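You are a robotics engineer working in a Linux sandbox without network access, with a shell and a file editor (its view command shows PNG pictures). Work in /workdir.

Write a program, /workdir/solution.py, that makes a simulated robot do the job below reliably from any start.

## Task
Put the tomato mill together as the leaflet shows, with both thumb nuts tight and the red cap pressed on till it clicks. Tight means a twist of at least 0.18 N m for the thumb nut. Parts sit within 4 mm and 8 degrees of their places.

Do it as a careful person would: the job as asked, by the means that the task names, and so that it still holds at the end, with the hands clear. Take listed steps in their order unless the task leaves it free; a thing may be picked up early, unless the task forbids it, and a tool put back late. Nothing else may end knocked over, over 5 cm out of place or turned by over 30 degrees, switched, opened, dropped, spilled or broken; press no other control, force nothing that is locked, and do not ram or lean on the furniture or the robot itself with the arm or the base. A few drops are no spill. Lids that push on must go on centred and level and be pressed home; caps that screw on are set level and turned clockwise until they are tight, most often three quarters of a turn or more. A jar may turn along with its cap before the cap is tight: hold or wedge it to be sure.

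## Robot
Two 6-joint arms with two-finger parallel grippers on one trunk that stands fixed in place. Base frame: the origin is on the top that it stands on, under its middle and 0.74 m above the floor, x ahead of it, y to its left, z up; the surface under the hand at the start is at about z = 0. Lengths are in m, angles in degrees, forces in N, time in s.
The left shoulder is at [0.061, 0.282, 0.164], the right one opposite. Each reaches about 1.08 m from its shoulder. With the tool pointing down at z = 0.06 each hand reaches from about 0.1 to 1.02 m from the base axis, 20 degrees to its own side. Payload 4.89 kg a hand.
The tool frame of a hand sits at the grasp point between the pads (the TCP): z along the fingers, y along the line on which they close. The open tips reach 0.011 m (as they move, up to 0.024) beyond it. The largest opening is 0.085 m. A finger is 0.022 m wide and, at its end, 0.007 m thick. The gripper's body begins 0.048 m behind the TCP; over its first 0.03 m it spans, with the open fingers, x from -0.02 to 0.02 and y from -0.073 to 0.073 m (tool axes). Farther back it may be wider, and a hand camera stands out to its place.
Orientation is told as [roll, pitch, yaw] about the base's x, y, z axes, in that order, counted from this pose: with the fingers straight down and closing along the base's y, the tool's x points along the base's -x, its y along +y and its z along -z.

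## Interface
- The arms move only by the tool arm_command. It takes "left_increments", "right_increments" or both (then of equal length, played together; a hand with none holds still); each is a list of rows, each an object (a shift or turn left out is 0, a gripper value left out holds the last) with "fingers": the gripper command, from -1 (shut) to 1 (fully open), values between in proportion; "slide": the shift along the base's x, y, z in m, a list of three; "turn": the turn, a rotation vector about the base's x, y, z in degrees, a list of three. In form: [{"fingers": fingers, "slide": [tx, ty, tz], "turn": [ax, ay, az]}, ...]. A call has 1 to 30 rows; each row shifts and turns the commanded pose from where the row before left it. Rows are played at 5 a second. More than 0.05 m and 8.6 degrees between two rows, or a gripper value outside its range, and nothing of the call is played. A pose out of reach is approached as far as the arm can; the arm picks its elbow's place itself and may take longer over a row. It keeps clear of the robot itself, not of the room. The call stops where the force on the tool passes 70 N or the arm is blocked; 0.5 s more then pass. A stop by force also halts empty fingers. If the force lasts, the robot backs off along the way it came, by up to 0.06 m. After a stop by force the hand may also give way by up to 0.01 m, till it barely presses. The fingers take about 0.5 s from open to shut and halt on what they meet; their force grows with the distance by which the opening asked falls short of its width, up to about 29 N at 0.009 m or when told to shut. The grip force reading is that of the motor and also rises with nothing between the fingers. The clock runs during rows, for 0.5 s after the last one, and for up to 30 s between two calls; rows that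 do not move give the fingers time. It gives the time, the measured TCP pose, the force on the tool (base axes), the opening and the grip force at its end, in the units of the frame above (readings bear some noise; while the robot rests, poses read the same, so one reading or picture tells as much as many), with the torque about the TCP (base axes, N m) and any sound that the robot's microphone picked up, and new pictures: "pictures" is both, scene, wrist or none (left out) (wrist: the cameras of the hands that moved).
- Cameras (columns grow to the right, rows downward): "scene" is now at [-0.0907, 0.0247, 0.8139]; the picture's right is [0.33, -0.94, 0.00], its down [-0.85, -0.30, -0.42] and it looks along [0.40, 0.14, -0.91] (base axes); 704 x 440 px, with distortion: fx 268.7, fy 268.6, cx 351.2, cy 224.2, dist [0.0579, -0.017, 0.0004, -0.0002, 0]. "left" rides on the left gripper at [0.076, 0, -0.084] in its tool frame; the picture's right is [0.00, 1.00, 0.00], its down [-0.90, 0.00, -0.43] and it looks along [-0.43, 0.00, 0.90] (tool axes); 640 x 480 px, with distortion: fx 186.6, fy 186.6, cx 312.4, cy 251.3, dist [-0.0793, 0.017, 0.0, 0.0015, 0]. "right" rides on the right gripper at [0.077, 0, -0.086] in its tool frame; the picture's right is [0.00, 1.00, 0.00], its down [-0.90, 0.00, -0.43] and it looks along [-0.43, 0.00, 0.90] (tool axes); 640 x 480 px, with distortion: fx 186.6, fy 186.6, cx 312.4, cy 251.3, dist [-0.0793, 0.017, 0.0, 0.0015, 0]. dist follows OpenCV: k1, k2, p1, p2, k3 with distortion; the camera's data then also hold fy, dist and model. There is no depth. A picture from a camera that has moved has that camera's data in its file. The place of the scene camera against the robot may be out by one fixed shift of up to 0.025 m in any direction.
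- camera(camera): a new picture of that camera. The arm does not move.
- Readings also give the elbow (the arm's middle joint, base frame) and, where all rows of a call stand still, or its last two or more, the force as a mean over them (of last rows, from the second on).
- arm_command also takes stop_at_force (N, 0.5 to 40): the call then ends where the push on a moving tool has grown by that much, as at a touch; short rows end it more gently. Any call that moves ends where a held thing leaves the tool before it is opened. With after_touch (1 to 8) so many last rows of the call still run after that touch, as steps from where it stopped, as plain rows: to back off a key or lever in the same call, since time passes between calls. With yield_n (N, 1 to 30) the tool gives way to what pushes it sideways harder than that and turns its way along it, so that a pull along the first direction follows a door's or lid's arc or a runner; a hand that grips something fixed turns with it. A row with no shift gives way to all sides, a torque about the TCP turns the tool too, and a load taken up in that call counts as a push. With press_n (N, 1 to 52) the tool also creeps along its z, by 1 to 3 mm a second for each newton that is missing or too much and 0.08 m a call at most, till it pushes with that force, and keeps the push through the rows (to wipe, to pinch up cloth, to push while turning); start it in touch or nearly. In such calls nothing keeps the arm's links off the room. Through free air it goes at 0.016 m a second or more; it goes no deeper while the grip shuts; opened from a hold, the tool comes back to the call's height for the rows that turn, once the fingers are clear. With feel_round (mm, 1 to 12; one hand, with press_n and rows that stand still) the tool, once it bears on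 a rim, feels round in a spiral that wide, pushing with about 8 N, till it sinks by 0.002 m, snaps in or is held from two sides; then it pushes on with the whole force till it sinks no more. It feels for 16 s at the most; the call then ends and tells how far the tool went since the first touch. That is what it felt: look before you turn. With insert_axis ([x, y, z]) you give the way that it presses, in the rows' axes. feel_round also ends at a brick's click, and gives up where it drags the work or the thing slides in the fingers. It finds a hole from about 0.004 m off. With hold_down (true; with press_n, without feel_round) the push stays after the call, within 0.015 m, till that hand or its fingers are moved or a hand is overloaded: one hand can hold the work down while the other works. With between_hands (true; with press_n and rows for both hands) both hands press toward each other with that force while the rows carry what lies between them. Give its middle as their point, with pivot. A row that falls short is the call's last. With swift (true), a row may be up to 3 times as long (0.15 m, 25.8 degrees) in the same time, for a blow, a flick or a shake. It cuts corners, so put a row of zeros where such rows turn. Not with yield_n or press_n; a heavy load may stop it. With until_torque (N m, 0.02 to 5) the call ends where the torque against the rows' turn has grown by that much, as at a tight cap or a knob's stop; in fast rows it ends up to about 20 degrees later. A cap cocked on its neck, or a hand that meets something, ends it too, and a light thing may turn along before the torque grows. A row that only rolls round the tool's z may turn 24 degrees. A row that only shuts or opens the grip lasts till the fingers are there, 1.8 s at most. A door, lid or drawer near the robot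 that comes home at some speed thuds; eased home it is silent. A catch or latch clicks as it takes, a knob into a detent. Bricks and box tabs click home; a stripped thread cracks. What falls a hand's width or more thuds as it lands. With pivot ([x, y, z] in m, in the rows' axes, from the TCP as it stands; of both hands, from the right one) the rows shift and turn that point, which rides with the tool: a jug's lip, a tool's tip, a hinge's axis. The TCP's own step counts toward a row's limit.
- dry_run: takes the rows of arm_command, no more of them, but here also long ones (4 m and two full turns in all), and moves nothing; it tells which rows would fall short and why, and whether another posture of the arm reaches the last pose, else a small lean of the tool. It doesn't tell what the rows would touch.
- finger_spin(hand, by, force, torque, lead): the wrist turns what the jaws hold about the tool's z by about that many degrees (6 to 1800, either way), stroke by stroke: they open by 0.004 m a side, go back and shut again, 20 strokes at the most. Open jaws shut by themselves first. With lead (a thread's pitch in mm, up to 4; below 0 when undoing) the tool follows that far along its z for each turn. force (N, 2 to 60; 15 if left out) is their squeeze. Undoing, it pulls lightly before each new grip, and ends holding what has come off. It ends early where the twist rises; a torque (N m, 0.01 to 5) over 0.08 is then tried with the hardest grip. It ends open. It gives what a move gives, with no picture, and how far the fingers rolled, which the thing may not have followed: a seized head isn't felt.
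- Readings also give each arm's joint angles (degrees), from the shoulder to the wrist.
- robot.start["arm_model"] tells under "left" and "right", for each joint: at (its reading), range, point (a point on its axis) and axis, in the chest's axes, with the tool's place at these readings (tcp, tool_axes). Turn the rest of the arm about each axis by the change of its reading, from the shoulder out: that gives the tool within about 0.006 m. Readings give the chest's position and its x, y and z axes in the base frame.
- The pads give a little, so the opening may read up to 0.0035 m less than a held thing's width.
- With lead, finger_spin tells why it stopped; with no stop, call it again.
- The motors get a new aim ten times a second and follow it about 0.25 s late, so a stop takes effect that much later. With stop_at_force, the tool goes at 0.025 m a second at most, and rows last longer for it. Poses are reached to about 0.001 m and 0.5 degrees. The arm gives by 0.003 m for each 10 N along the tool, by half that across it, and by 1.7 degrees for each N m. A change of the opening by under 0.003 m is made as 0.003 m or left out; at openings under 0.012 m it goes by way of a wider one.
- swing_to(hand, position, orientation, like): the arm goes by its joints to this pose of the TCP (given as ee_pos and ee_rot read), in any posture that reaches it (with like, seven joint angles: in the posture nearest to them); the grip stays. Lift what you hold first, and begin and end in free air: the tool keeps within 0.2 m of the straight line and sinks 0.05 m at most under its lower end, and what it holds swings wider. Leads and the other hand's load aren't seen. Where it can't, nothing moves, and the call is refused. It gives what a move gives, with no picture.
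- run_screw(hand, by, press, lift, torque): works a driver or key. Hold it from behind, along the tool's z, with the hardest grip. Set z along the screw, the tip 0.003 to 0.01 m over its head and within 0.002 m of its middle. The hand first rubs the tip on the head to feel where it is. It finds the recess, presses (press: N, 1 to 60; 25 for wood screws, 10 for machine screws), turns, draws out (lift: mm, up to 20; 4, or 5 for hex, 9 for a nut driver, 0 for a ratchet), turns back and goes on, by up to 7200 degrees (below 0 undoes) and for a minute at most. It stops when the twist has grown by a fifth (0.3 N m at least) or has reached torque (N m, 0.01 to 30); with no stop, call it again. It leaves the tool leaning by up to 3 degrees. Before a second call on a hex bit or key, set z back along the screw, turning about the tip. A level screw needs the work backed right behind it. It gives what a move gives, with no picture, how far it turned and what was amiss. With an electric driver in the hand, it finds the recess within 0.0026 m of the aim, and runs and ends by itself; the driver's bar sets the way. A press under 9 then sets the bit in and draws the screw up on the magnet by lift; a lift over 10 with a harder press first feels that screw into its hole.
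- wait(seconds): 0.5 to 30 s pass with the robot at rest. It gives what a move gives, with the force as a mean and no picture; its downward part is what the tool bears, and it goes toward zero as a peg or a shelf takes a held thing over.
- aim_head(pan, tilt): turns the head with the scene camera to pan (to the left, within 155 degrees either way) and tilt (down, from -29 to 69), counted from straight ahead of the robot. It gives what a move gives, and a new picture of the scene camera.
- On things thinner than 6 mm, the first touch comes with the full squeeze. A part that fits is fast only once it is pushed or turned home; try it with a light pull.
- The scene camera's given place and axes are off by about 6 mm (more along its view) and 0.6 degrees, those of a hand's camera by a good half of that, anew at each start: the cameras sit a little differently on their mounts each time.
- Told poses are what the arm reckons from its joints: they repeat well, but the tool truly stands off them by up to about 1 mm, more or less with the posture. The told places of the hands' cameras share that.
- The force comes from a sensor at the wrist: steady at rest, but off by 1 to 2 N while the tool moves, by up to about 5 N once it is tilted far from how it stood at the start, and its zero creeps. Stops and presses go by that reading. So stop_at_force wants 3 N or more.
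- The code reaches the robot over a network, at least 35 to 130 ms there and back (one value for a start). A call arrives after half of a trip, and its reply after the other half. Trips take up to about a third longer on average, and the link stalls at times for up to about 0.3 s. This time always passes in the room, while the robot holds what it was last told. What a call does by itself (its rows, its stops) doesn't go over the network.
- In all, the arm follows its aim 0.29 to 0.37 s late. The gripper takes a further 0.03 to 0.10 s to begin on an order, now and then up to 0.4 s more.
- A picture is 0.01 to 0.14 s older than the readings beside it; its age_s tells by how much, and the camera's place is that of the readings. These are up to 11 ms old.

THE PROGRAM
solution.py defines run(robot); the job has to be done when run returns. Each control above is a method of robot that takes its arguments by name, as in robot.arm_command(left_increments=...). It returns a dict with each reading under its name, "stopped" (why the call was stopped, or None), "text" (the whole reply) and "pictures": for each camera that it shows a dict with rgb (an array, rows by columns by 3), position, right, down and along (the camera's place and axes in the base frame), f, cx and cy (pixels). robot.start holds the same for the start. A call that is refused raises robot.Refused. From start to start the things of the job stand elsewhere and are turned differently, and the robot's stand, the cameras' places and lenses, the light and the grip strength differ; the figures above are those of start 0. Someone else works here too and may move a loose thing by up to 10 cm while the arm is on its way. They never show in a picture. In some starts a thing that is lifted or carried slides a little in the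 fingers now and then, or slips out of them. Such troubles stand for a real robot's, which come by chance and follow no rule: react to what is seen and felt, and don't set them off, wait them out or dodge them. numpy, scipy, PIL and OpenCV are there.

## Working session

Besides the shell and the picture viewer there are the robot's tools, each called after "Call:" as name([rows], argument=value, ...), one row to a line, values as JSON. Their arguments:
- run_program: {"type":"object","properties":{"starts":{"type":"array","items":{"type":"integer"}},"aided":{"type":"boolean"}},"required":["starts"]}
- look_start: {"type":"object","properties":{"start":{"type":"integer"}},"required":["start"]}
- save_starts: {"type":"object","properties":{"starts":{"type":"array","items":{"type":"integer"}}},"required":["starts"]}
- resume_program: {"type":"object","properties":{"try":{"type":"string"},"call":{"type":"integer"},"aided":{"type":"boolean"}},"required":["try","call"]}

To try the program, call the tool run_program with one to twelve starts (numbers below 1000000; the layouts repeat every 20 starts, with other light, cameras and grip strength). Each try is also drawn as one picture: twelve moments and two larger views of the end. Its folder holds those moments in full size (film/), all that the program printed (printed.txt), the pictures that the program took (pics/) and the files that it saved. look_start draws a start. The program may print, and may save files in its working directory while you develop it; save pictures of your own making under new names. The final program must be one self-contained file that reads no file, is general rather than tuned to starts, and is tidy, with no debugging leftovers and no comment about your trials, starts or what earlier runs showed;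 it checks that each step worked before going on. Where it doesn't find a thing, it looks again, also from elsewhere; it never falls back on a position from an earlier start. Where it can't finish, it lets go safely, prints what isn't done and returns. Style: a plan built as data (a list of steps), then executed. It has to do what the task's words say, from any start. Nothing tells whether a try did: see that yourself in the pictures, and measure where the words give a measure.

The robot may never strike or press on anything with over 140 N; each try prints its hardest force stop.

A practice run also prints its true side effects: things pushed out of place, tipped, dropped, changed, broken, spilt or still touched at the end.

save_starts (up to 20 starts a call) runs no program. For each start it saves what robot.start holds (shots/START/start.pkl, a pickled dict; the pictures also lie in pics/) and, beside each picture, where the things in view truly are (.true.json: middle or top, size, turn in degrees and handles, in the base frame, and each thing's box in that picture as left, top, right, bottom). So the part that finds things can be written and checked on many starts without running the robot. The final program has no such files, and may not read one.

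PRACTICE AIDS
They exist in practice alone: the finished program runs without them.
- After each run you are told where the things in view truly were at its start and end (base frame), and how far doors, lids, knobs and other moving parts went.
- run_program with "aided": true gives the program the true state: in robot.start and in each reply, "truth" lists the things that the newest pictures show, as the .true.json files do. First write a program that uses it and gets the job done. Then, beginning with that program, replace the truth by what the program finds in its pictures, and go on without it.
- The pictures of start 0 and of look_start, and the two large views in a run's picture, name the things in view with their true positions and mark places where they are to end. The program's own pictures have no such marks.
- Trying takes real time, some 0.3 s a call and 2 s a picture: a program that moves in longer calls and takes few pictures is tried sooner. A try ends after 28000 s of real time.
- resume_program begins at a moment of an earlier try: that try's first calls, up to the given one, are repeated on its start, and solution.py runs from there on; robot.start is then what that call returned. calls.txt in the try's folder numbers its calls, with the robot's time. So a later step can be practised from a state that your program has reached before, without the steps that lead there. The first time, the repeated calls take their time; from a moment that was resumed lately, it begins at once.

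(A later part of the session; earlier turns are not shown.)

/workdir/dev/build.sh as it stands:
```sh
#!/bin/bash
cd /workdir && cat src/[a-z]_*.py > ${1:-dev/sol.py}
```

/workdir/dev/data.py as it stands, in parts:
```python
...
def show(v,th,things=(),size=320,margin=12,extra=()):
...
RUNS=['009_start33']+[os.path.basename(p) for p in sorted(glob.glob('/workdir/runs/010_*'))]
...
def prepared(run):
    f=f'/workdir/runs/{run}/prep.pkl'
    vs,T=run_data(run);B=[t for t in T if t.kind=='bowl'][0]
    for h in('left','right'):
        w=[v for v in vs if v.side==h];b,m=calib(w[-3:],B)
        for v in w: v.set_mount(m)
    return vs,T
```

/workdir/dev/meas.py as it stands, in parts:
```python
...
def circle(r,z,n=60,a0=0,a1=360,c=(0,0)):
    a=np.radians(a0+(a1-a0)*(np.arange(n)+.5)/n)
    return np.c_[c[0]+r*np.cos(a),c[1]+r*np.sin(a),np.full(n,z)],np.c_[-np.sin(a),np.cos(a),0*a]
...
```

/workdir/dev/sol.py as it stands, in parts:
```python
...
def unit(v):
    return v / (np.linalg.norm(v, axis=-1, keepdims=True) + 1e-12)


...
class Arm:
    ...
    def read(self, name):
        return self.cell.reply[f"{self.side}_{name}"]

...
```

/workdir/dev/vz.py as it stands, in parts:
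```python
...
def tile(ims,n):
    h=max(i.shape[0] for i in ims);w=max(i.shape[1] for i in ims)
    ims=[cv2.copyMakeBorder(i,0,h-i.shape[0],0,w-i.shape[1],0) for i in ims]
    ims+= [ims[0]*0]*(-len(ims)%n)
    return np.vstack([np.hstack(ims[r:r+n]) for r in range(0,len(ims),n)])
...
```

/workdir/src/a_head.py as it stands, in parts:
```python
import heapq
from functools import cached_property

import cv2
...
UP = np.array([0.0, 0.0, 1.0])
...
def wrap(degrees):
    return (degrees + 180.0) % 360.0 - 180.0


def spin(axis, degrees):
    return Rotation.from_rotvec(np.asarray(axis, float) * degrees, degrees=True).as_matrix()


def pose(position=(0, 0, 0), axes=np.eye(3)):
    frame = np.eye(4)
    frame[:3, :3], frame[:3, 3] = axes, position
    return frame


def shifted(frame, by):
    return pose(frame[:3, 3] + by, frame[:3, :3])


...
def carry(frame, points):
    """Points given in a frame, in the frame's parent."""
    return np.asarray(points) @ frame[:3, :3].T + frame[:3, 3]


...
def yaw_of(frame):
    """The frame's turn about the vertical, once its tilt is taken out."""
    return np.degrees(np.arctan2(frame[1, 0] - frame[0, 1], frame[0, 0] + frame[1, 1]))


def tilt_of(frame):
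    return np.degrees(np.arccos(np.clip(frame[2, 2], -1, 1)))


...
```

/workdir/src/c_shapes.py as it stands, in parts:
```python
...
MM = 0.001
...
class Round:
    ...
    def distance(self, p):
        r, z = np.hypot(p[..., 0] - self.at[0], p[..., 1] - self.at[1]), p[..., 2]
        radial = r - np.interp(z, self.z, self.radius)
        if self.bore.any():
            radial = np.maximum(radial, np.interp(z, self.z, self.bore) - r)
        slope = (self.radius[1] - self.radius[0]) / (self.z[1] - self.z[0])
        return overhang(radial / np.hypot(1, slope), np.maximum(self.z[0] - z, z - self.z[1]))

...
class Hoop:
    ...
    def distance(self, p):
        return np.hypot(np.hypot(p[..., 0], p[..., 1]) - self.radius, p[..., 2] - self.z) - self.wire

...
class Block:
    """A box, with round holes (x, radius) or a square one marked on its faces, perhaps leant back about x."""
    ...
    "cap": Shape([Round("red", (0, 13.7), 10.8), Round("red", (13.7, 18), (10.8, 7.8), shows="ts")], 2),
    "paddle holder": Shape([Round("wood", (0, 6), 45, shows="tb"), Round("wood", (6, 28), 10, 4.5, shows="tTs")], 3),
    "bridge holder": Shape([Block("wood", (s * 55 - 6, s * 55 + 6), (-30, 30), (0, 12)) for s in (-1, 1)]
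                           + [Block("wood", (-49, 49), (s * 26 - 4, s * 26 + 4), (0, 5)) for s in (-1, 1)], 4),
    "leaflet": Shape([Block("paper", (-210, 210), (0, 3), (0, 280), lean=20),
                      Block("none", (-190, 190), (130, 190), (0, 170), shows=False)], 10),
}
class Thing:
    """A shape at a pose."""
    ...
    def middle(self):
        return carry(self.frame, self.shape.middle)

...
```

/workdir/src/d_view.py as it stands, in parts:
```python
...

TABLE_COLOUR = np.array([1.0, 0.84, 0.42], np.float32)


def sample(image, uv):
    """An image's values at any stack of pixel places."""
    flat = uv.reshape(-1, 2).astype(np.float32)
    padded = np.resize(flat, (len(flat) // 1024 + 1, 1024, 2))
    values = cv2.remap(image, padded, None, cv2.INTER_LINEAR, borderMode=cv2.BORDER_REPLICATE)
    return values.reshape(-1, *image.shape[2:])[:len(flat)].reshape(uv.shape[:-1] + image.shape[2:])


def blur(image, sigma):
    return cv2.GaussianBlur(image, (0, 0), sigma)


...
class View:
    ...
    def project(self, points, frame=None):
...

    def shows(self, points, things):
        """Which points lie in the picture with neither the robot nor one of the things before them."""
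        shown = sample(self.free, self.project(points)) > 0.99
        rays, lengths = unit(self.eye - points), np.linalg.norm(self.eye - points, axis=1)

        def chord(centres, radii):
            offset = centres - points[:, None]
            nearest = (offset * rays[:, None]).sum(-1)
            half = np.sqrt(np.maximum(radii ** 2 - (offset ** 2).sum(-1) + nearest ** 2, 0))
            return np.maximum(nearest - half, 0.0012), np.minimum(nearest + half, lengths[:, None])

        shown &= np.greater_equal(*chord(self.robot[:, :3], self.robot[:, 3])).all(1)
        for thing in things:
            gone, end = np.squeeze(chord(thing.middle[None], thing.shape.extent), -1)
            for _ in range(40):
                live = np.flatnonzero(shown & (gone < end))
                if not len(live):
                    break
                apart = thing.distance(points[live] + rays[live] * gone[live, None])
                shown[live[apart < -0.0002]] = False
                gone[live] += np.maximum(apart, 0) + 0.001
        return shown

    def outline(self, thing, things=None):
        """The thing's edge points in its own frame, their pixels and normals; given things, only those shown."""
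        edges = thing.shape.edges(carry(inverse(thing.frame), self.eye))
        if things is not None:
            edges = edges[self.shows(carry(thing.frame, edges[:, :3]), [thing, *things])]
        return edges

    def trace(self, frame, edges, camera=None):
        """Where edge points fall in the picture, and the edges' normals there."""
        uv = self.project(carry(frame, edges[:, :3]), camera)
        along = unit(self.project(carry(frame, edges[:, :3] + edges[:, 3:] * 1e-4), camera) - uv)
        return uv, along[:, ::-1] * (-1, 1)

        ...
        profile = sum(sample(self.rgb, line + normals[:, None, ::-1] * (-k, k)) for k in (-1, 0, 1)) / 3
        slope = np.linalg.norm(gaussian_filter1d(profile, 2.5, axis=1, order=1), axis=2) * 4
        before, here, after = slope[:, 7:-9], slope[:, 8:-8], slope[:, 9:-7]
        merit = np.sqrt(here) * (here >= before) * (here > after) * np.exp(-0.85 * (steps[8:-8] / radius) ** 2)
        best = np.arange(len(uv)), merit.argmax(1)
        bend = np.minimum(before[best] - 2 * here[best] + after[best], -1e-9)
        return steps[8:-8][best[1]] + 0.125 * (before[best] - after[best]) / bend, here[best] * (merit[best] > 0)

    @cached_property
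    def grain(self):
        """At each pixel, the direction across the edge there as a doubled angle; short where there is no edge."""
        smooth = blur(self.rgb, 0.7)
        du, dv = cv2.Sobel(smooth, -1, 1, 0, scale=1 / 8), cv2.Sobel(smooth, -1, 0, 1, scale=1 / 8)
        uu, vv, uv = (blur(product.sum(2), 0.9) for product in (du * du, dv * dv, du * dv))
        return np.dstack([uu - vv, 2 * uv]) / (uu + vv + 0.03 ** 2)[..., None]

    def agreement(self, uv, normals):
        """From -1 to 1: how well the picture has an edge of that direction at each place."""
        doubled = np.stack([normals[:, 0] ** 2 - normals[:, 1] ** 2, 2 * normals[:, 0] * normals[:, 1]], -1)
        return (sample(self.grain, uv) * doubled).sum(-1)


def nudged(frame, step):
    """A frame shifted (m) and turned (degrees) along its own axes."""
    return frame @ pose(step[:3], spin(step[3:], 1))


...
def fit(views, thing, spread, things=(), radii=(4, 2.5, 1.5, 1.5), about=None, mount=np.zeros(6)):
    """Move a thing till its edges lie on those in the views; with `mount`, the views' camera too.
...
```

```bash
cd /workdir && python3 - <<'E'
s=open('/workdir/src/c_shapes.py').read()
s=s.replace('''Block("paper", (-210, 210), (0, 3), (0, 280), lean=20),
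                      Block("none", (-190, 190), (130, 190), (0, 170), shows=False)''','''Block("pale", (-210, 210), (0, 3), (0, 298), lean=27.5),
                      Block("pale", (-210, 210), (80, 190), (0, 120), shows=False)''')
s=s.replace('"cream"','"pale"').replace('"steel"','"pale"')
open('/workdir/src/c_shapes.py','w').write(s)
s=open('/workdir/src/d_view.py').read()
s=s.replace('''TABLE_COLOUR = np.array([1.0, 0.84, 0.42], np.float32)
''','''TABLE_COLOUR = np.array([1.0, 0.84, 0.42], np.float32)

# Middle and spread of log(red / green), log(blue / green) and log(green) in a balanced picture.
COLOURS = {"table": ((0.17, -0.66, -0.14), (0.025, 0.06, 0.35)),
           "pale": ((0.08, -0.28, -0.25), (0.035, 0.08, 0.4)),
           "black": ((0.15, -0.43, -1.5), (0.07, 0.17, 0.4)),
           "blue": ((-0.11, 0.12, -0.75), (0.09, 0.12, 0.4)),
           "wood": ((0.36, -0.62, -0.72), (0.1, 0.13, 0.3)),
           "brass": ((0.26, -0.95, -0.3), (0.06, 0.17, 0.35)),
           "red": ((1.05, -0.45, -1.2), (0.22, 0.2, 0.35))}
''')
s=s.replace('''    def agreement(self''','''    @cached_property
    def tints(self):
        """For each colour, how likely each pixel is to show it."""
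        red, green, blue = np.moveaxis(np.log(blur(self.rgb, 0.7) + 0.02), -1, 0)
        features = np.dstack([red - green, blue - green, green])
        odds = {name: (1 + (((features - np.float32(middle)) / np.float32(spread)) ** 2).sum(2) / 8) ** -5.5
                      / np.float32(np.prod(spread) ** 0.5) for name, (middle, spread) in COLOURS.items()}
        total = sum(odds.values()) + 0.05
        return {name: chance / total for name, chance in odds.items()}

    def agreement(self''')
open('/workdir/src/d_view.py','w').write(s)
s=open('/workdir/dev/data.py').read()
s=s.replace('0.0965','0.093')
open('/workdir/dev/data.py','w').write(s)
E
cat > src/d_zfind.py <<'E'


# ---------------------------------------------------------------- finding things

def stance(height, tilt=0.0, toward=0.0):
    """A way to lie: the origin's height in mm, and how far and toward which of its sides the thing's axis leans."""
    return pose(UP * height * MM, spin(spin(UP, toward)[:, 1], tilt))


@dataclass
class Looks:
    """How to spot a kind of thing: a patch of colour (its middle and radius in mm), and the ways it may lie."""
    colour: str
    patch: tuple
    radius: float
    stances: list
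    yaws: range = range(1)
    spread: tuple = (0.004, 0.004, 0, 0, 0, 0)


FLAT, LOOSE = (0.004, 0.004, 0, 0, 0, 6), (0.004, 0.004, 0.003, 6, 6, 8)

LOOKS = {
    "bowl": Looks("pale", (0, 0, 110), 75, [stance(0)], range(-180, 0, 8), FLAT),
    "leaflet": Looks("pale", (0, 45, 85), 130, [stance(0)], range(-150, -29, 4), FLAT),
    "bridge": Looks("blue", (0, 0, 8), 60, [stance(12), stance(0)], range(-90, 90, 3), (0.004, 0.004, 0.001, 0, 0, 3)),
    "sieve": Looks("pale", (0, 0, 3), 48, [stance(0)]),
    "paddle": Looks("pale", (0, 0, 14), 44, [stance(0, 14, 130), stance(14)] + [stance(7, 19, side) for side in range(0, 360, 45)],
                    range(0, 360, 15), LOOSE),
    "paddle holder": Looks("wood", (0, 0, 6), 42, [stance(0)]),
    "bridge holder": Looks("wood", (0, 0, 6), 50, [stance(0)], range(-90, 90, 5), FLAT),
    "crank": Looks("wood", (68, 0, 28), 14, [stance(0)], range(0, 360, 6), FLAT),
    "cap": Looks("red", (0, 0, 10), 12, [stance(0)]),
    "spring": Looks("black", (0, 0, 17), 12, [stance(0)]),
    "nut": Looks("brass", (0, 0, 11), 12, [stance(0)]),
}


def lattice(reach, step):
    """Level shifts on a square grid."""
    line = np.arange(-int(reach / step), int(reach / step) + 1) * step
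    return np.stack(np.meshgrid(line, line, [0.0], indexing="ij"), -1)[:, :, 0]


def patches(view, looks, height, middle, reach, things):
    """Places at a height where the view shows a patch of the right colour and size, each with its strength."""
    step = looks.radius * MM / 4
    grid = lattice(reach, step) + (middle[0], middle[1], height)
    tint = sample(view.tints[looks.colour], view.project(grid))
    lit = tint > 0.2
    lit[lit] = view.shows(grid[lit], things)
    response = blur(tint * lit, 2.8) - blur(tint * lit, 6)
    peaks = (response >= cv2.dilate(response, np.ones((7, 7)))) & (response > 0.04)
    return list(zip(response[peaks], grid[peaks]))


def best_poses(views, kind, frames, shifts, count):
    """Of all frames under all shifts, those whose edges agree best with the views."""
    scores = np.zeros((len(frames), len(shifts)))
    for view in views:
        field = blur(view.grain * view.free[..., None], 0.8)
        for score, frame in zip(scores, frames):
            thing = Thing(kind, frame)
            edges = view.outline(thing)
            uv, normals = view.trace(frame, edges[::len(edges) // 110 + 1])
            moved = view.project(thing.middle + shifts) - view.project(thing.middle)
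            score += (sample(field, uv + moved[:, None]) * doubled(normals)).sum(-1).mean(1)
    return [shifted(frames[i], shifts[scores[i].argmax()]) for i in np.argsort(-scores.max(1))[:count]]


def support(views, thing, things):
    """From 0 to 1, how well the views bear out the thing's edges and its colours; and how much of it they show."""
    edge, colour, seen = [np.zeros(0)], [np.zeros(0)], 0
    every = len(thing.shape.cloud) // 150 + 1
    cloud, colours = carry(thing.frame, thing.shape.cloud[::every]), thing.shape.colours[::every]
    for view in views:
        shown = view.shows(cloud, things)
        if shown.mean() > 0.25:
            uv, normals = view.trace(thing.frame, view.outline(thing, things))
            edge.append((sample(view.grain, uv) * doubled(normals)).sum(-1))
            colour += [sample(view.tints[name], view.project(cloud[shown & (colours == name)])) for name in set(colours)]
            seen = max(seen, shown.mean())
    edge, colour = np.concatenate(edge), np.concatenate(colour)
    return edge.sum() / (len(edge) + 5), colour.sum() / (len(colour) + 5), seen


def find(views, kind, things, middle=(0.33, 0.0), reach=0.7):
    """Every likely pose of a kind of thing near a place, the best first."""
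    looks = LOOKS[kind]
    patch = np.multiply(looks.patch, MM)
    height = carry(looks.stances[0], patch)[2]
    seeds = sorted(((strength, place, view) for view in views
                    for strength, place in patches(view, looks, height, middle, reach, things)), key=lambda seed: -seed[0])
    tried, found = [], []
    for _, place, view in seeds:
        if len(tried) == 6 or any(np.linalg.norm(place - other) < looks.radius * MM * 0.5 for other in tried):
            continue
        tried.append(place)
        near = sorted((v for v in views if v is view or v.shows(place[None], things)[0]),
                      key=lambda v: np.linalg.norm(v.eye - place) ** 2 / (v.eye - place)[2])[:4]
        frames = []
        for lie in looks.stances:
            spot = place + (view.eye - place) * (carry(lie, patch)[2] - place[2]) / (view.eye - place)[2]
            turned = [pose(axes=spin(UP, yaw)) @ lie for yaw in looks.yaws]
            frames += [shifted(frame, spot - carry(frame, patch)) for frame in turned]
        leeway = 0.005 + looks.radius * MM * 0.3
        shifts = lattice(leeway, max(leeway / 8, np.linalg.norm(near[0].eye - place) / 170)).reshape(-1, 3)
        for frame in best_poses(near, kind, frames, shifts, 3):
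            thing = fit(near, Thing(kind, frame), looks.spread, things, about=pose(frame[:3, 3]))[0]
            thing.score = support(near, thing, things)
            found.append(thing)
    return sorted(found, key=lambda thing: -thing.score[0] * thing.score[1])
E
python3 - <<'E'
s=open('/workdir/src/d_view.py').read()
a=s.index('    def agreement(self');b=s.index('def nudged')
s=s[:a].rstrip()+'''


def doubled(normals):
    """Directions as their doubled angles, so that opposite ones are alike."""
    return np.stack([normals[:, 0] ** 2 - normals[:, 1] ** 2, 2 * normals[:, 0] * normals[:, 1]], -1)


'''+s[b:]
open('/workdir/src/d_view.py','w').write(s)
s=open('/workdir/src/a_head.py').read()
s=s.replace('import heapq\n','import heapq\nfrom dataclasses import dataclass\n')
open('/workdir/src/a_head.py','w').write(s)
E
dev/build.sh; cd dev; cat > t_find.py <<'E'
from data import *
np.set_printoptions(precision=2,suppress=True,linewidth=160)
ims=[]
for run in (RUNS if len(sys.argv)<2 else [RUNS[int(i)] for i in sys.argv[1].split(',')]):
    vs,T=prepared(run);known=[];print(run)
    for k in LOOKS:
        t0=time.time();f=find(vs,k,known);tt=[t for t in T if t.kind==k];out=''
        for i in range(len(tt)):
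            if not f: out+=' NONE';break
            g=f[0];t=min(tt,key=lambda t:np.linalg.norm(t.middle-g.middle));known.append(g)
            f=[x for x in f if np.linalg.norm(x.middle-g.middle)>.015]
            if k=='paddle':
                c=carry(g.frame,(0,0,.045))-t.t['centre'];out+=' z0=%.1f tilt %.0f/%s dir %.0f'%(g.frame[2,3]*1e3,tilt_of(g.frame),t.t['tilt'],np.degrees(np.arctan2(g.frame[1,2],g.frame[0,2]))-yaw_of(g.frame));ims.append(show(min(vs,key=lambda v:-len(v.outline(g,known[:-1]))/np.linalg.norm(v.eye-g.middle)),g,known[:-1],300))
            else: c=g.frame[:3,3]-t.frame[:3,3]
            out+=' d%s yaw %.0f s%s'%(np.round(c*1e3,1),wrap(yaw_of(g.frame)-yaw_of(t.frame))*(len(LOOKS[k].yaws)>1),np.array(g.score))
        print('  %-13s'%k,out,'next',np.array(f[0].score) if f else '','%.1fs'%(time.time()-t0))
cv2.imwrite('/workdir/v/a.png',tile(ims,5))
E
python3 t_find.py 0,1,6
```

```text
009_start33
  bowl           d[-2.4  8.7  0. ] yaw 14 s[0.41 0.33 1.  ] next [0.12 0.34 0.73] 3.2s
  leaflet        d[-0.1 20.   0. ] yaw -1 s[0.51 0.92 0.83] next [0.44 0.92 0.8 ] 1.7s
  bridge         d[-0.9  1.1  0.6] yaw -0 s[0.76 0.93 1.  ] next [0.54 0.83 1.  ] 5.4s
  sieve          d[-0.4  0.9  0. ] yaw 0 s[0.77 0.93 1.  ] next [0.37 0.65 1.  ] 0.8s
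  paddle         z0=-0.8 tilt 12/12 dir 140 d[ 0.5 -0.2 -0.8] yaw -2 s[0.58 0.86 1.  ] next [0.42 0.81 0.92] 4.9s
  paddle holder  d[ 1.1 -0.2  0. ] yaw 0 s[0.56 0.89 0.8 ] next [0.07 0.29 0.73] 0.8s
  bridge holder  d[-0.3 -0.   0. ] yaw -1 s[0.46 0.73 0.78] next [0.25 0.48 0.54] 3.2s
  crank          d[-0.2  0.3  0. ] yaw -0 s[0.53 0.56 0.96] next [0.32 0.77 1.  ] 2.8s
  cap            d[0.2 0.5 0. ] yaw 0 s[0.63 0.95 1.  ] next [0.18 0.43 1.  ] 0.6s
  spring         d[0.1 0.6 0. ] yaw 0 s[0.84 0.81 1.  ] next [0.05 0.6  0.49] 4.3s
  nut            d[-1.2 -0.2  0. ] yaw -0 s[0.57 0.87 1.  ] d[-0.8  0.3  0. ] yaw -0 s[0.69 0.65 1.  ] next [0.06 0.44 0.71] 1.9s
010_start20
  bowl           d[483.6 387.7   0. ] yaw -41 s[0.15 0.29 0.92] next [0.13 0.32 0.74] 3.3s
  leaflet        d[-1.6 -0.5  0. ] yaw -0 s[0.87 0.94 0.77] next [0.43 0.96 0.69] 1.8s
  bridge         d[-1.1 -0.4  0.5] yaw -0 s[0.8  0.94 1.  ] next [0.49 0.78 1.  ] 4.9s
  sieve          d[-0.9  0.1  0. ] yaw -0 s[0.82 0.96 1.  ] next [0.44 0.7  1.  ] 0.8s
  paddle         z0=12.7 tilt 0/0 dir 132 d[-1.   0.1 -1.3] yaw -1 s[0.65 0.92 1.  ] next [0.55 0.77 0.83] 5.7s
  paddle holder  d[-2.6 -8.9  0. ] yaw 0 s[0.36 0.63 0.45] next [0.23 0.37 1.  ] 0.5s
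  bridge holder  d[ 397.4 -548.3    0. ] yaw -57 s[0.21 0.34 1.  ] next [0.21 0.2  1.  ] 2.3s
  crank          d[-1.2 -0.2  0. ] yaw -1 s[0.62 0.86 1.  ] next [0.31 0.49 1.  ] 3.3s
  cap            d[-0.9 -0.8  0. ] yaw 0 s[0.59 0.92 1.  ] next  0.3s
  spring         d[-0.7 -0.7  0. ] yaw 0 s[0.77 0.83 1.  ] next [0.21 0.74 0.32] 4.2s
  nut            d[-0.9  0.4  0. ] yaw 0 s[0.54 0.88 1.  ] d[-1.6 -0.3  0. ] yaw -0 s[0.51 0.89 1.  ] next [0.02 0.32 1.  ] 1.0s
010_start35
  bowl           d[237.5 130.    0. ] yaw 6 s[0.12 0.32 0.99] next [0.1  0.33 0.66] 3.3s
  leaflet        d[ 266.9 -374.4    0. ] yaw -1 s[0.6  0.8  0.52] next [0.25 0.83 0.9 ] 1.9s
  bridge         d[ 0.1  1.  -0.7] yaw -0 s[0.72 0.94 1.  ] next [0.4  0.67 1.  ] 4.4s
  sieve          d[-0.5 -0.   0. ] yaw -0 s[0.75 0.96 1.  ] next [0.21 0.93 1.  ] 0.9s
  paddle         z0=6.0 tilt 19/14 dir 44 d[-332.6   18.4   -3.5] yaw -109 s[0.49 0.84 0.94] next [0.19 0.94 0.83] 7.1s
  paddle holder  d[-6.8 -1.5  0. ] yaw 0 s[0.33 0.58 1.  ] next [0.11 0.22 1.  ] 0.6s
  bridge holder  d[-0.4  1.   0. ] yaw -0 s[0.55 0.75 0.72] next [0.21 0.14 0.62] 3.2s
  crank          d[0.6 0.1 0. ] yaw -1 s[0.62 0.81 1.  ] next [0.13 0.76 0.78] 3.6s
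  cap            d[-0.2  0.3  0. ] yaw -0 s[0.72 0.95 1.  ] next [0.14 0.23 1.  ] 0.5s
  spring         d[0. 1. 0.] yaw 0 s[0.8  0.77 1.  ] next [0.13 0.28 0.93] 3.8s
  nut            d[1.2 1.  0. ] yaw 0 s[0.67 0.92 1.  ] d[377.   19.6   0. ] yaw 0 s[0.1  0.11 1.  ] next [0.04 0.13 1.  ] 1.2s
```

```bash
cd /workdir && python3 - <<'E'
s=open('/workdir/src/d_view.py').read()
a=s.index('    def shows(self');b=s.index('    def outline(self')
s=s[:a]+'''    def shows(self, points, things):
        """Which points lie in the picture with neither the robot nor one of the things before them."""
        shown = sample(self.free, self.project(points)) > 0.99
        points = points[shown]
        rays, lengths = unit(self.eye - points), np.linalg.norm(self.eye - points, axis=1)[:, None]

        def chords(centres, radii):
            from_eye = rays @ (self.eye - centres).T
            half = np.sqrt(np.maximum(radii ** 2 - ((self.eye - centres) ** 2).sum(1) + from_eye ** 2, 0))
            return np.maximum(lengths - from_eye - half, 0.0012), np.minimum(lengths - from_eye + half, lengths)

        clear = np.greater_equal(*chords(self.robot[:, :3], self.robot[:, 3])).all(1)
        for thing in things:
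            gone, end = np.squeeze(chords(thing.middle[None], thing.shape.extent), -1)
            for _ in range(30):
                live = np.flatnonzero(clear & (gone < end))
                if not len(live):
                    break
                apart = thing.distance(points[live] + rays[live] * gone[live, None])
                clear[live[apart < -0.0002]] = False
                gone[live] += np.maximum(apart, 0) + 0.0012
        shown[shown] = clear
        return shown

    def level(self, points, height):
        """Where the camera's rays through the points pass a height."""
        return self.eye + (points - self.eye) * (height - self.eye[2]) / (points[..., 2:] - self.eye[2])

'''+s[b:]
open('/workdir/src/d_view.py','w').write(s)
s=open('/workdir/src/d_zfind.py').read()
s=s.replace('''    """How to spot a kind of thing: a patch of colour (its middle and radius in mm), and the ways it may lie."""''','''    """How to spot a kind of thing: a patch or ring of colour (middle and radius in mm), and the ways it may lie."""''')
s=s.replace('''    spread: tuple = (0.004, 0.004, 0, 0, 0, 0)
''','''    spread: tuple = (0.004, 0.004, 0, 0, 0, 0)
    leeway: float = 0.4
    hollow: bool = False
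''')
s=s.replace('''Looks("pale", (0, 0, 110), 75, [stance(0)], range(-180, 0, 8), FLAT)''','''Looks("blue", (0, 0, 128), 88, [stance(0)], range(-180, 0, 6), FLAT, 0.15, True)''')
s=s.replace('''range(-150, -29, 4), FLAT)''','''range(-150, -29, 3), FLAT, 0.7)''')
a=s.index('def patches');b=s.index('def support')
s=s[:a]+'''def patches(view, looks, height, middle, reach, things):
    """Places at a height where the view shows a patch that no known thing accounts for, each with its strength."""
    cells = 16 if looks.hollow else 4
    grid = lattice(reach, looks.radius * MM / cells) + (middle[0], middle[1], height)
    tint = sample(view.tints[looks.colour], view.project(grid))
    lit = tint > 0.2
    alike = [thing for thing in things if looks.colour in thing.shape.colours]
    lit[lit] = view.shows(grid[lit], things) & view.shows(view.level(grid[lit], 0), alike)
    radius = np.linalg.norm(lattice(2, 1 / cells), axis=-1)
    inner, outer = np.exp(-((radius - 1) / 0.07) ** 2 if looks.hollow else -radius ** 2), np.exp(-radius ** 2 / 4)
    response = cv2.filter2D(tint * lit, -1, inner / inner.sum() - outer / outer.sum(), borderType=cv2.BORDER_CONSTANT)
    peaks = (response >= cv2.dilate(response, np.ones((7, 7)))) & (response > 0.04)
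    return list(zip(response[peaks], grid[peaks]))


def best_poses(views, kind, frames, shifts, count):
    """Of all frames under all small shifts, those whose edges agree best with the views."""
    scores = np.zeros((len(frames), len(shifts)))
    for view in views:
        for score, frame in zip(scores, frames):
            edges = view.outline(Thing(kind, frame))
            edges = edges[::len(edges) // 110 + 1]
            uv, normals = view.trace(frame, edges)
            slopes = (view.project(carry(frame, edges[:, :3]) + np.eye(3)[:, None] * MM) - uv) / MM
            score += (sample(view.soft_grain, uv + np.tensordot(shifts, slopes, 1)) * doubled(normals)).sum(-1).mean(1)
    return [shifted(frames[i], shifts[scores[i].argmax()]) for i in np.argsort(-scores.max(1))[:count]]


'''+s[b:]
a=s.index('def find')
s=s[:a]+'''def find(views, kind, things, middle=(0.33, 0.0), reach=0.7):
    """The likeliest pose of a kind of thing near a place, apart from the things already known."""
    looks = LOOKS[kind]
    patch = np.multiply(looks.patch, MM)
    height = carry(looks.stances[0], patch)[2]
    seeds = sorted(((strength, place, view) for view in views
                    for strength, place in patches(view, looks, height, middle, reach, things)), key=lambda seed: -seed[0])
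    leeway = 0.004 + looks.radius * MM * looks.leeway
    tried, best = [], None
    for _, place, view in seeds:
        if len(tried) == 6 or best and best.score[0] * best.score[1] > 0.5:
            break
        if any(np.linalg.norm(place - other) < leeway * 0.6 for other in tried):
            continue
        tried.append(place)
        near = sorted((v for v in views if v is view or v.shows(place[None], things)[0]),
                      key=lambda v: np.linalg.norm(v.eye - place) ** 2 / abs(v.eye - place)[2])[:4]
        frames = [pose(axes=spin(UP, yaw)) @ lie for lie in looks.stances for yaw in looks.yaws]
        frames = [shifted(frame, view.level(place, carry(frame, patch)[2]) - carry(frame, patch)) for frame in frames]
        shifts = lattice(leeway, max(leeway / 16, np.linalg.norm(near[0].eye - place) / 140)).reshape(-1, 3)
        for frame in best_poses(near, kind, frames, shifts, 3 if len(looks.stances) > 2 else 1):
            thing = fit(near, Thing(kind, frame), looks.spread, things, about=pose(frame[:3, 3]))[0]
            thing.score = support(near, thing, things)
            if not best or thing.score[0] * thing.score[1] > best.score[0] * best.score[1]:
                best = thing
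    return best
'''
open('/workdir/src/d_zfind.py','w').write(s)
s=open('/workdir/src/d_view.py').read()
s=s.replace('''    @cached_property
    def tints''','''    @cached_property
    def soft_grain(self):
        return blur(self.grain * self.free[..., None], 0.8)

    @cached_property
    def tints''')
open('/workdir/src/d_view.py','w').write(s)
E
dev/build.sh; cd dev; cat > t_find.py <<'E'
from data import *
np.set_printoptions(precision=2,suppress=True,linewidth=160)
ims=[];R={}
for run in (RUNS if len(sys.argv)<2 else [RUNS[int(i)] for i in sys.argv[1].split(',')]):
    vs,T=prepared(run);known=[]
    for k in list(LOOKS)+['nut']:
        t0=time.time();g=find(vs,k,known);dt=time.time()-t0;tt=[t for t in T if t.kind==k];out=''
        if g:
            t=min(tt,key=lambda t:np.linalg.norm(t.middle-g.middle));known.append(g)
            if k=='paddle':
                c=carry(g.frame,(0,0,.045))-t.t['centre'];out+=' z0=%.1f tilt %.0f/%s dir %.0f'%(g.frame[2,3]*1e3,tilt_of(g.frame),t.t['tilt'],wrap(np.degrees(np.arctan2(g.frame[1,2],g.frame[0,2]))-yaw_of(g.frame)));ims.append(show(min(vs,key=lambda v:-len(v.outline(g,known[:-1]))/np.linalg.norm(v.eye-g.middle)),g,known[:-1],256))
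            else: c=g.frame[:3,3]-t.frame[:3,3]
            out='%.1f/%.0f(%.2f %.2f)'%(np.linalg.norm(c)*1e3,wrap(yaw_of(g.frame)-yaw_of(t.frame))*(len(LOOKS[k].yaws)>1),*g.score[:2])+out
        R.setdefault(k,[]).append((out or 'NONE',dt))
    if '-f' in os.environ.get('O',''):
      for k in LOOKS:
        t0=time.time();g=find(vs,k,known);R.setdefault('false '+k,[]).append(('%.2f %.2f'%g.score[:2] if g else '-',time.time()-t0))
for k,r in R.items(): print('%-13s %.1fs'%(k,np.mean([x[1] for x in r])),' | '.join(x[0] for x in r))
cv2.imwrite('/workdir/v/a.png',tile(ims,5))
E
O=-f python3 t_find.py
```

```text
bowl          2.6s 0.0/-0(0.86 0.37) | 0.5/-0(0.89 0.37) | 0.1/0(0.88 0.37) | 0.2/0(0.87 0.37) | 2.8/3(0.74 0.39) | 0.5/0(0.86 0.37) | 0.3/0(0.86 0.37) | 0.4/0(0.87 0.36) | 0.1/0(0.88 0.36)
leaflet       0.8s 0.5/-0(0.88 0.95) | 8.2/-0(0.73 0.94) | 7.2/-0(0.68 0.88) | 0.6/0(0.87 0.91) | 2.2/0(0.89 0.92) | 5.4/1(0.59 0.86) | 1.8/-0(0.85 0.94) | 3.7/3(0.69 0.92) | 2.5/-0(0.87 0.94)
bridge        2.2s 9.8/-0(0.55 0.90) | 1.3/-0(0.80 0.94) | 1.2/-0(0.76 0.92) | 1.2/-0(0.77 0.94) | 11.4/-0(0.56 0.90) | 1.4/-0(0.77 0.76) | 1.3/-0(0.73 0.94) | 1.0/0(0.78 0.91) | 1.3/0(0.75 0.96)
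sieve         0.4s 1.0/0(0.77 0.93) | 0.9/-0(0.82 0.96) | 0.1/-0(0.77 0.94) | 0.7/0(0.79 0.92) | 1.8/0(0.77 0.93) | 0.9/0(0.77 0.92) | 0.5/-0(0.75 0.96) | 1.1/0(0.76 0.91) | 1.4/0(0.82 0.93)
paddle        3.1s 1.0/-2(0.58 0.86) z0=-0.8 tilt 12/12 dir 140 | 1.6/-0(0.65 0.93) z0=12.7 tilt 0/0 dir 141 | 1.8/1(0.48 0.83) z0=1.9 tilt 19/20 dir 42 | 0.5/-2(0.45 0.76) z0=0.4 tilt 13/13 dir 128 | 3.7/-1(0.40 0.62) z0=-1.7 tilt 13/14 dir 124 | 1.2/1(0.57 0.76) z0=12.9 tilt 0/0 dir -118 | 1.6/-1(0.57 0.90) z0=7.4 tilt 15/14 dir -117 | 0.9/-1(0.60 0.91) z0=0.3 tilt 14/13 dir 127 | 2.0/-2(0.59 0.92) z0=7.4 tilt 22/22 dir 140
paddle holder 0.5s 1.1/0(0.56 0.89) | 8.6/0(0.41 0.66) | 0.6/0(0.57 0.85) | 1.2/0(0.61 0.90) | 3.1/0(0.44 0.86) | 4.2/0(0.68 0.79) | 6.3/0(0.43 0.76) | 0.4/0(0.60 0.83) | 6.9/0(0.38 0.75)
bridge holder 1.8s 1.1/-0(0.58 0.66) | 517.8/4(0.31 0.19) | 931.0/-110(0.13 0.19) | 597.8/53(0.23 0.44) | 547.8/6(0.25 0.28) | 571.4/-67(0.28 0.23) | 1.1/-0(0.55 0.75) | 611.4/88(0.27 0.55) | 0.7/0(0.55 0.76)
crank         1.3s 0.4/-0(0.64 0.70) | 1.3/-1(0.62 0.86) | 1.4/-0(0.55 0.77) | 1.1/0(0.65 0.78) | 1.9/-1(0.54 0.75) | 2.5/-1(0.56 0.69) | 0.6/-1(0.62 0.81) | 1.1/-0(0.64 0.83) | 1.5/0(0.56 0.70)
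cap           0.2s 0.5/0(0.59 0.93) | 1.1/0(0.50 0.74) | 1.2/0(0.69 0.93) | 1.0/0(0.69 0.92) | 2.2/0(0.63 0.91) | 1.8/-0(0.72 0.93) | 0.4/-0(0.72 0.95) | 0.8/-0(0.65 0.92) | 1.2/0(0.69 0.94)
spring        0.5s 0.6/0(0.84 0.81) | 1.0/0(0.77 0.83) | 1.3/-0(0.74 0.73) | 0.3/0(0.84 0.77) | 3.1/0(0.71 0.75) | 1.1/0(0.71 0.75) | 1.0/0(0.79 0.73) | 1.3/0(0.82 0.75) | 0.9/-0(0.82 0.85)
nut           0.7s 1.2/-0(0.57 0.87) | 0.9/-0(0.69 0.65) | 1.0/0(0.54 0.88) | 1.6/-0(0.51 0.89) | 2.4/0(0.65 0.57) | 3.1/0(0.57 0.62) | 1.6/-0(0.55 0.92) | 0.6/0(0.57 0.80) | 1.9/-0(0.60 0.88) | 1.6/-0(0.56 0.88) | 0.7/-0(0.70 0.32) | 1.0/0(0.61 0.10) | 1.3/0(0.67 0.92) | 0.4/0(0.62 0.74) | 1.7/-0(0.62 0.91) | 0.4/-0(0.61 0.14) | 1.4/0(0.63 0.58) | 0.8/-0(0.73 0.41)
false bowl    1.0s 0.24 0.22 | 0.18 0.19 | 0.29 0.20 | 0.17 0.19 | 0.14 0.38 | 0.28 0.12 | 0.22 0.34 | 0.19 0.14 | 0.13 0.26
false leaflet 0.8s 0.35 0.61 | 0.68 0.82 | 0.71 0.66 | 0.75 0.77 | 0.77 0.81 | 0.37 0.59 | 0.76 0.76 | 0.13 0.68 | 0.76 0.85
false bridge  0.3s - | - | - | - | 0.38 0.10 | - | 0.28 0.07 | - | -
false sieve   0.6s 0.18 0.84 | 0.28 0.90 | 0.35 0.79 | 0.24 0.95 | 0.38 0.80 | 0.23 0.92 | 0.21 0.96 | 0.24 0.90 | 0.27 0.90
false paddle  4.1s 0.29 0.82 | 0.32 0.79 | 0.41 0.83 | 0.29 0.94 | 0.28 0.84 | 0.36 0.91 | 0.31 0.78 | 0.30 0.85 | 0.31 0.93
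false paddle holder 0.5s 0.13 0.23 | 0.23 0.36 | 0.12 0.34 | 0.18 0.30 | 0.16 0.24 | 0.16 0.38 | 0.11 0.16 | 0.23 0.47 | 0.16 0.17
false bridge holder 1.7s 0.13 0.17 | 0.46 0.40 | 0.07 0.31 | 0.18 0.27 | 0.29 0.22 | 0.32 0.23 | 0.13 0.17 | 0.25 0.25 | 0.47 0.41
false crank   1.7s 0.32 0.78 | 0.53 0.59 | 0.35 0.69 | 0.35 0.59 | 0.43 0.61 | 0.38 0.70 | 0.12 0.54 | 0.32 0.59 | 0.27 0.27
false cap     0.2s - | - | -0.05 0.02 | - | - | 0.26 0.42 | - | 0.00 0.00 | 0.00 0.00
false spring  0.9s 0.36 0.54 | 0.50 0.52 | 0.11 0.61 | 0.57 0.51 | 0.49 0.47 | 0.04 0.69 | 0.45 0.45 | 0.59 0.47 | 0.49 0.57
false nut     0.7s 0.15 0.32 | 0.05 0.33 | 0.12 0.51 | 0.10 0.46 | 0.11 0.32 | 0.26 0.21 | 0.03 0.43 | 0.08 0.46 | 0.07 0.42
```

View /workdir/v/a.png

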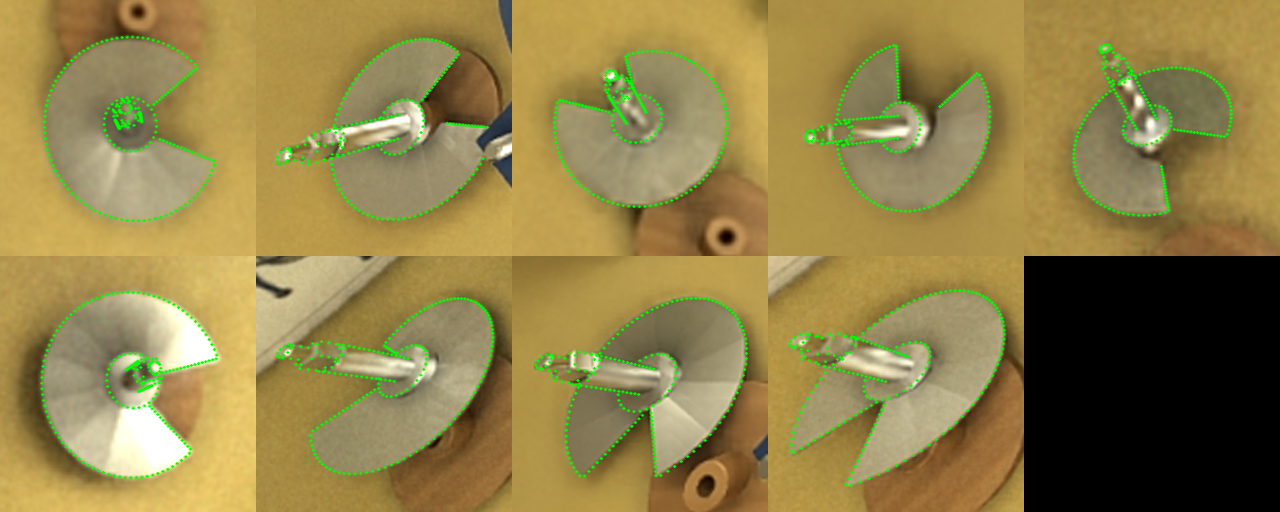

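```bash
cd /workdir/dev; cat > t_legs.py <<'E'
from data import *
vs,T=prepared('010_start35');B=[t for t in T if t.kind=='bowl'][0]
ims=[]
def tri(v,uv):
    return v
for v in (vs[0],vs[2],vs[6]):
    c=np.clip(v.project(B.middle),0,(640,480));k=2.6;size=420
    M=np.array([[-k,0,size/2+k*c[0]],[0,-k,size/2+k*c[1]]])
    im=cv2.warpAffine(np.clip(v.rgb[...,::-1]*200,0,255).astype(np.uint8),M,(size,size),flags=cv2.INTER_CUBIC)
    for s in(-1,1):
      for t in(-1,1):
        P=[(s*a,t*a,z) for a,z in((72,0),(72,6),(70,25),(68,50),(66,72),(62,90),(58,108))]
        for u in v.project(carry(B.frame,np.array(P)*MM))@M[:,:2].T+M[:,2]: cv2.circle(im,(int(u[0]),int(u[1])),2,(0,255,0),-1)
    ims.append(im)
cv2.imwrite('/workdir/v/a.png',tile(ims,3))
E
python3 t_legs.py
```

```text
(no output)
```

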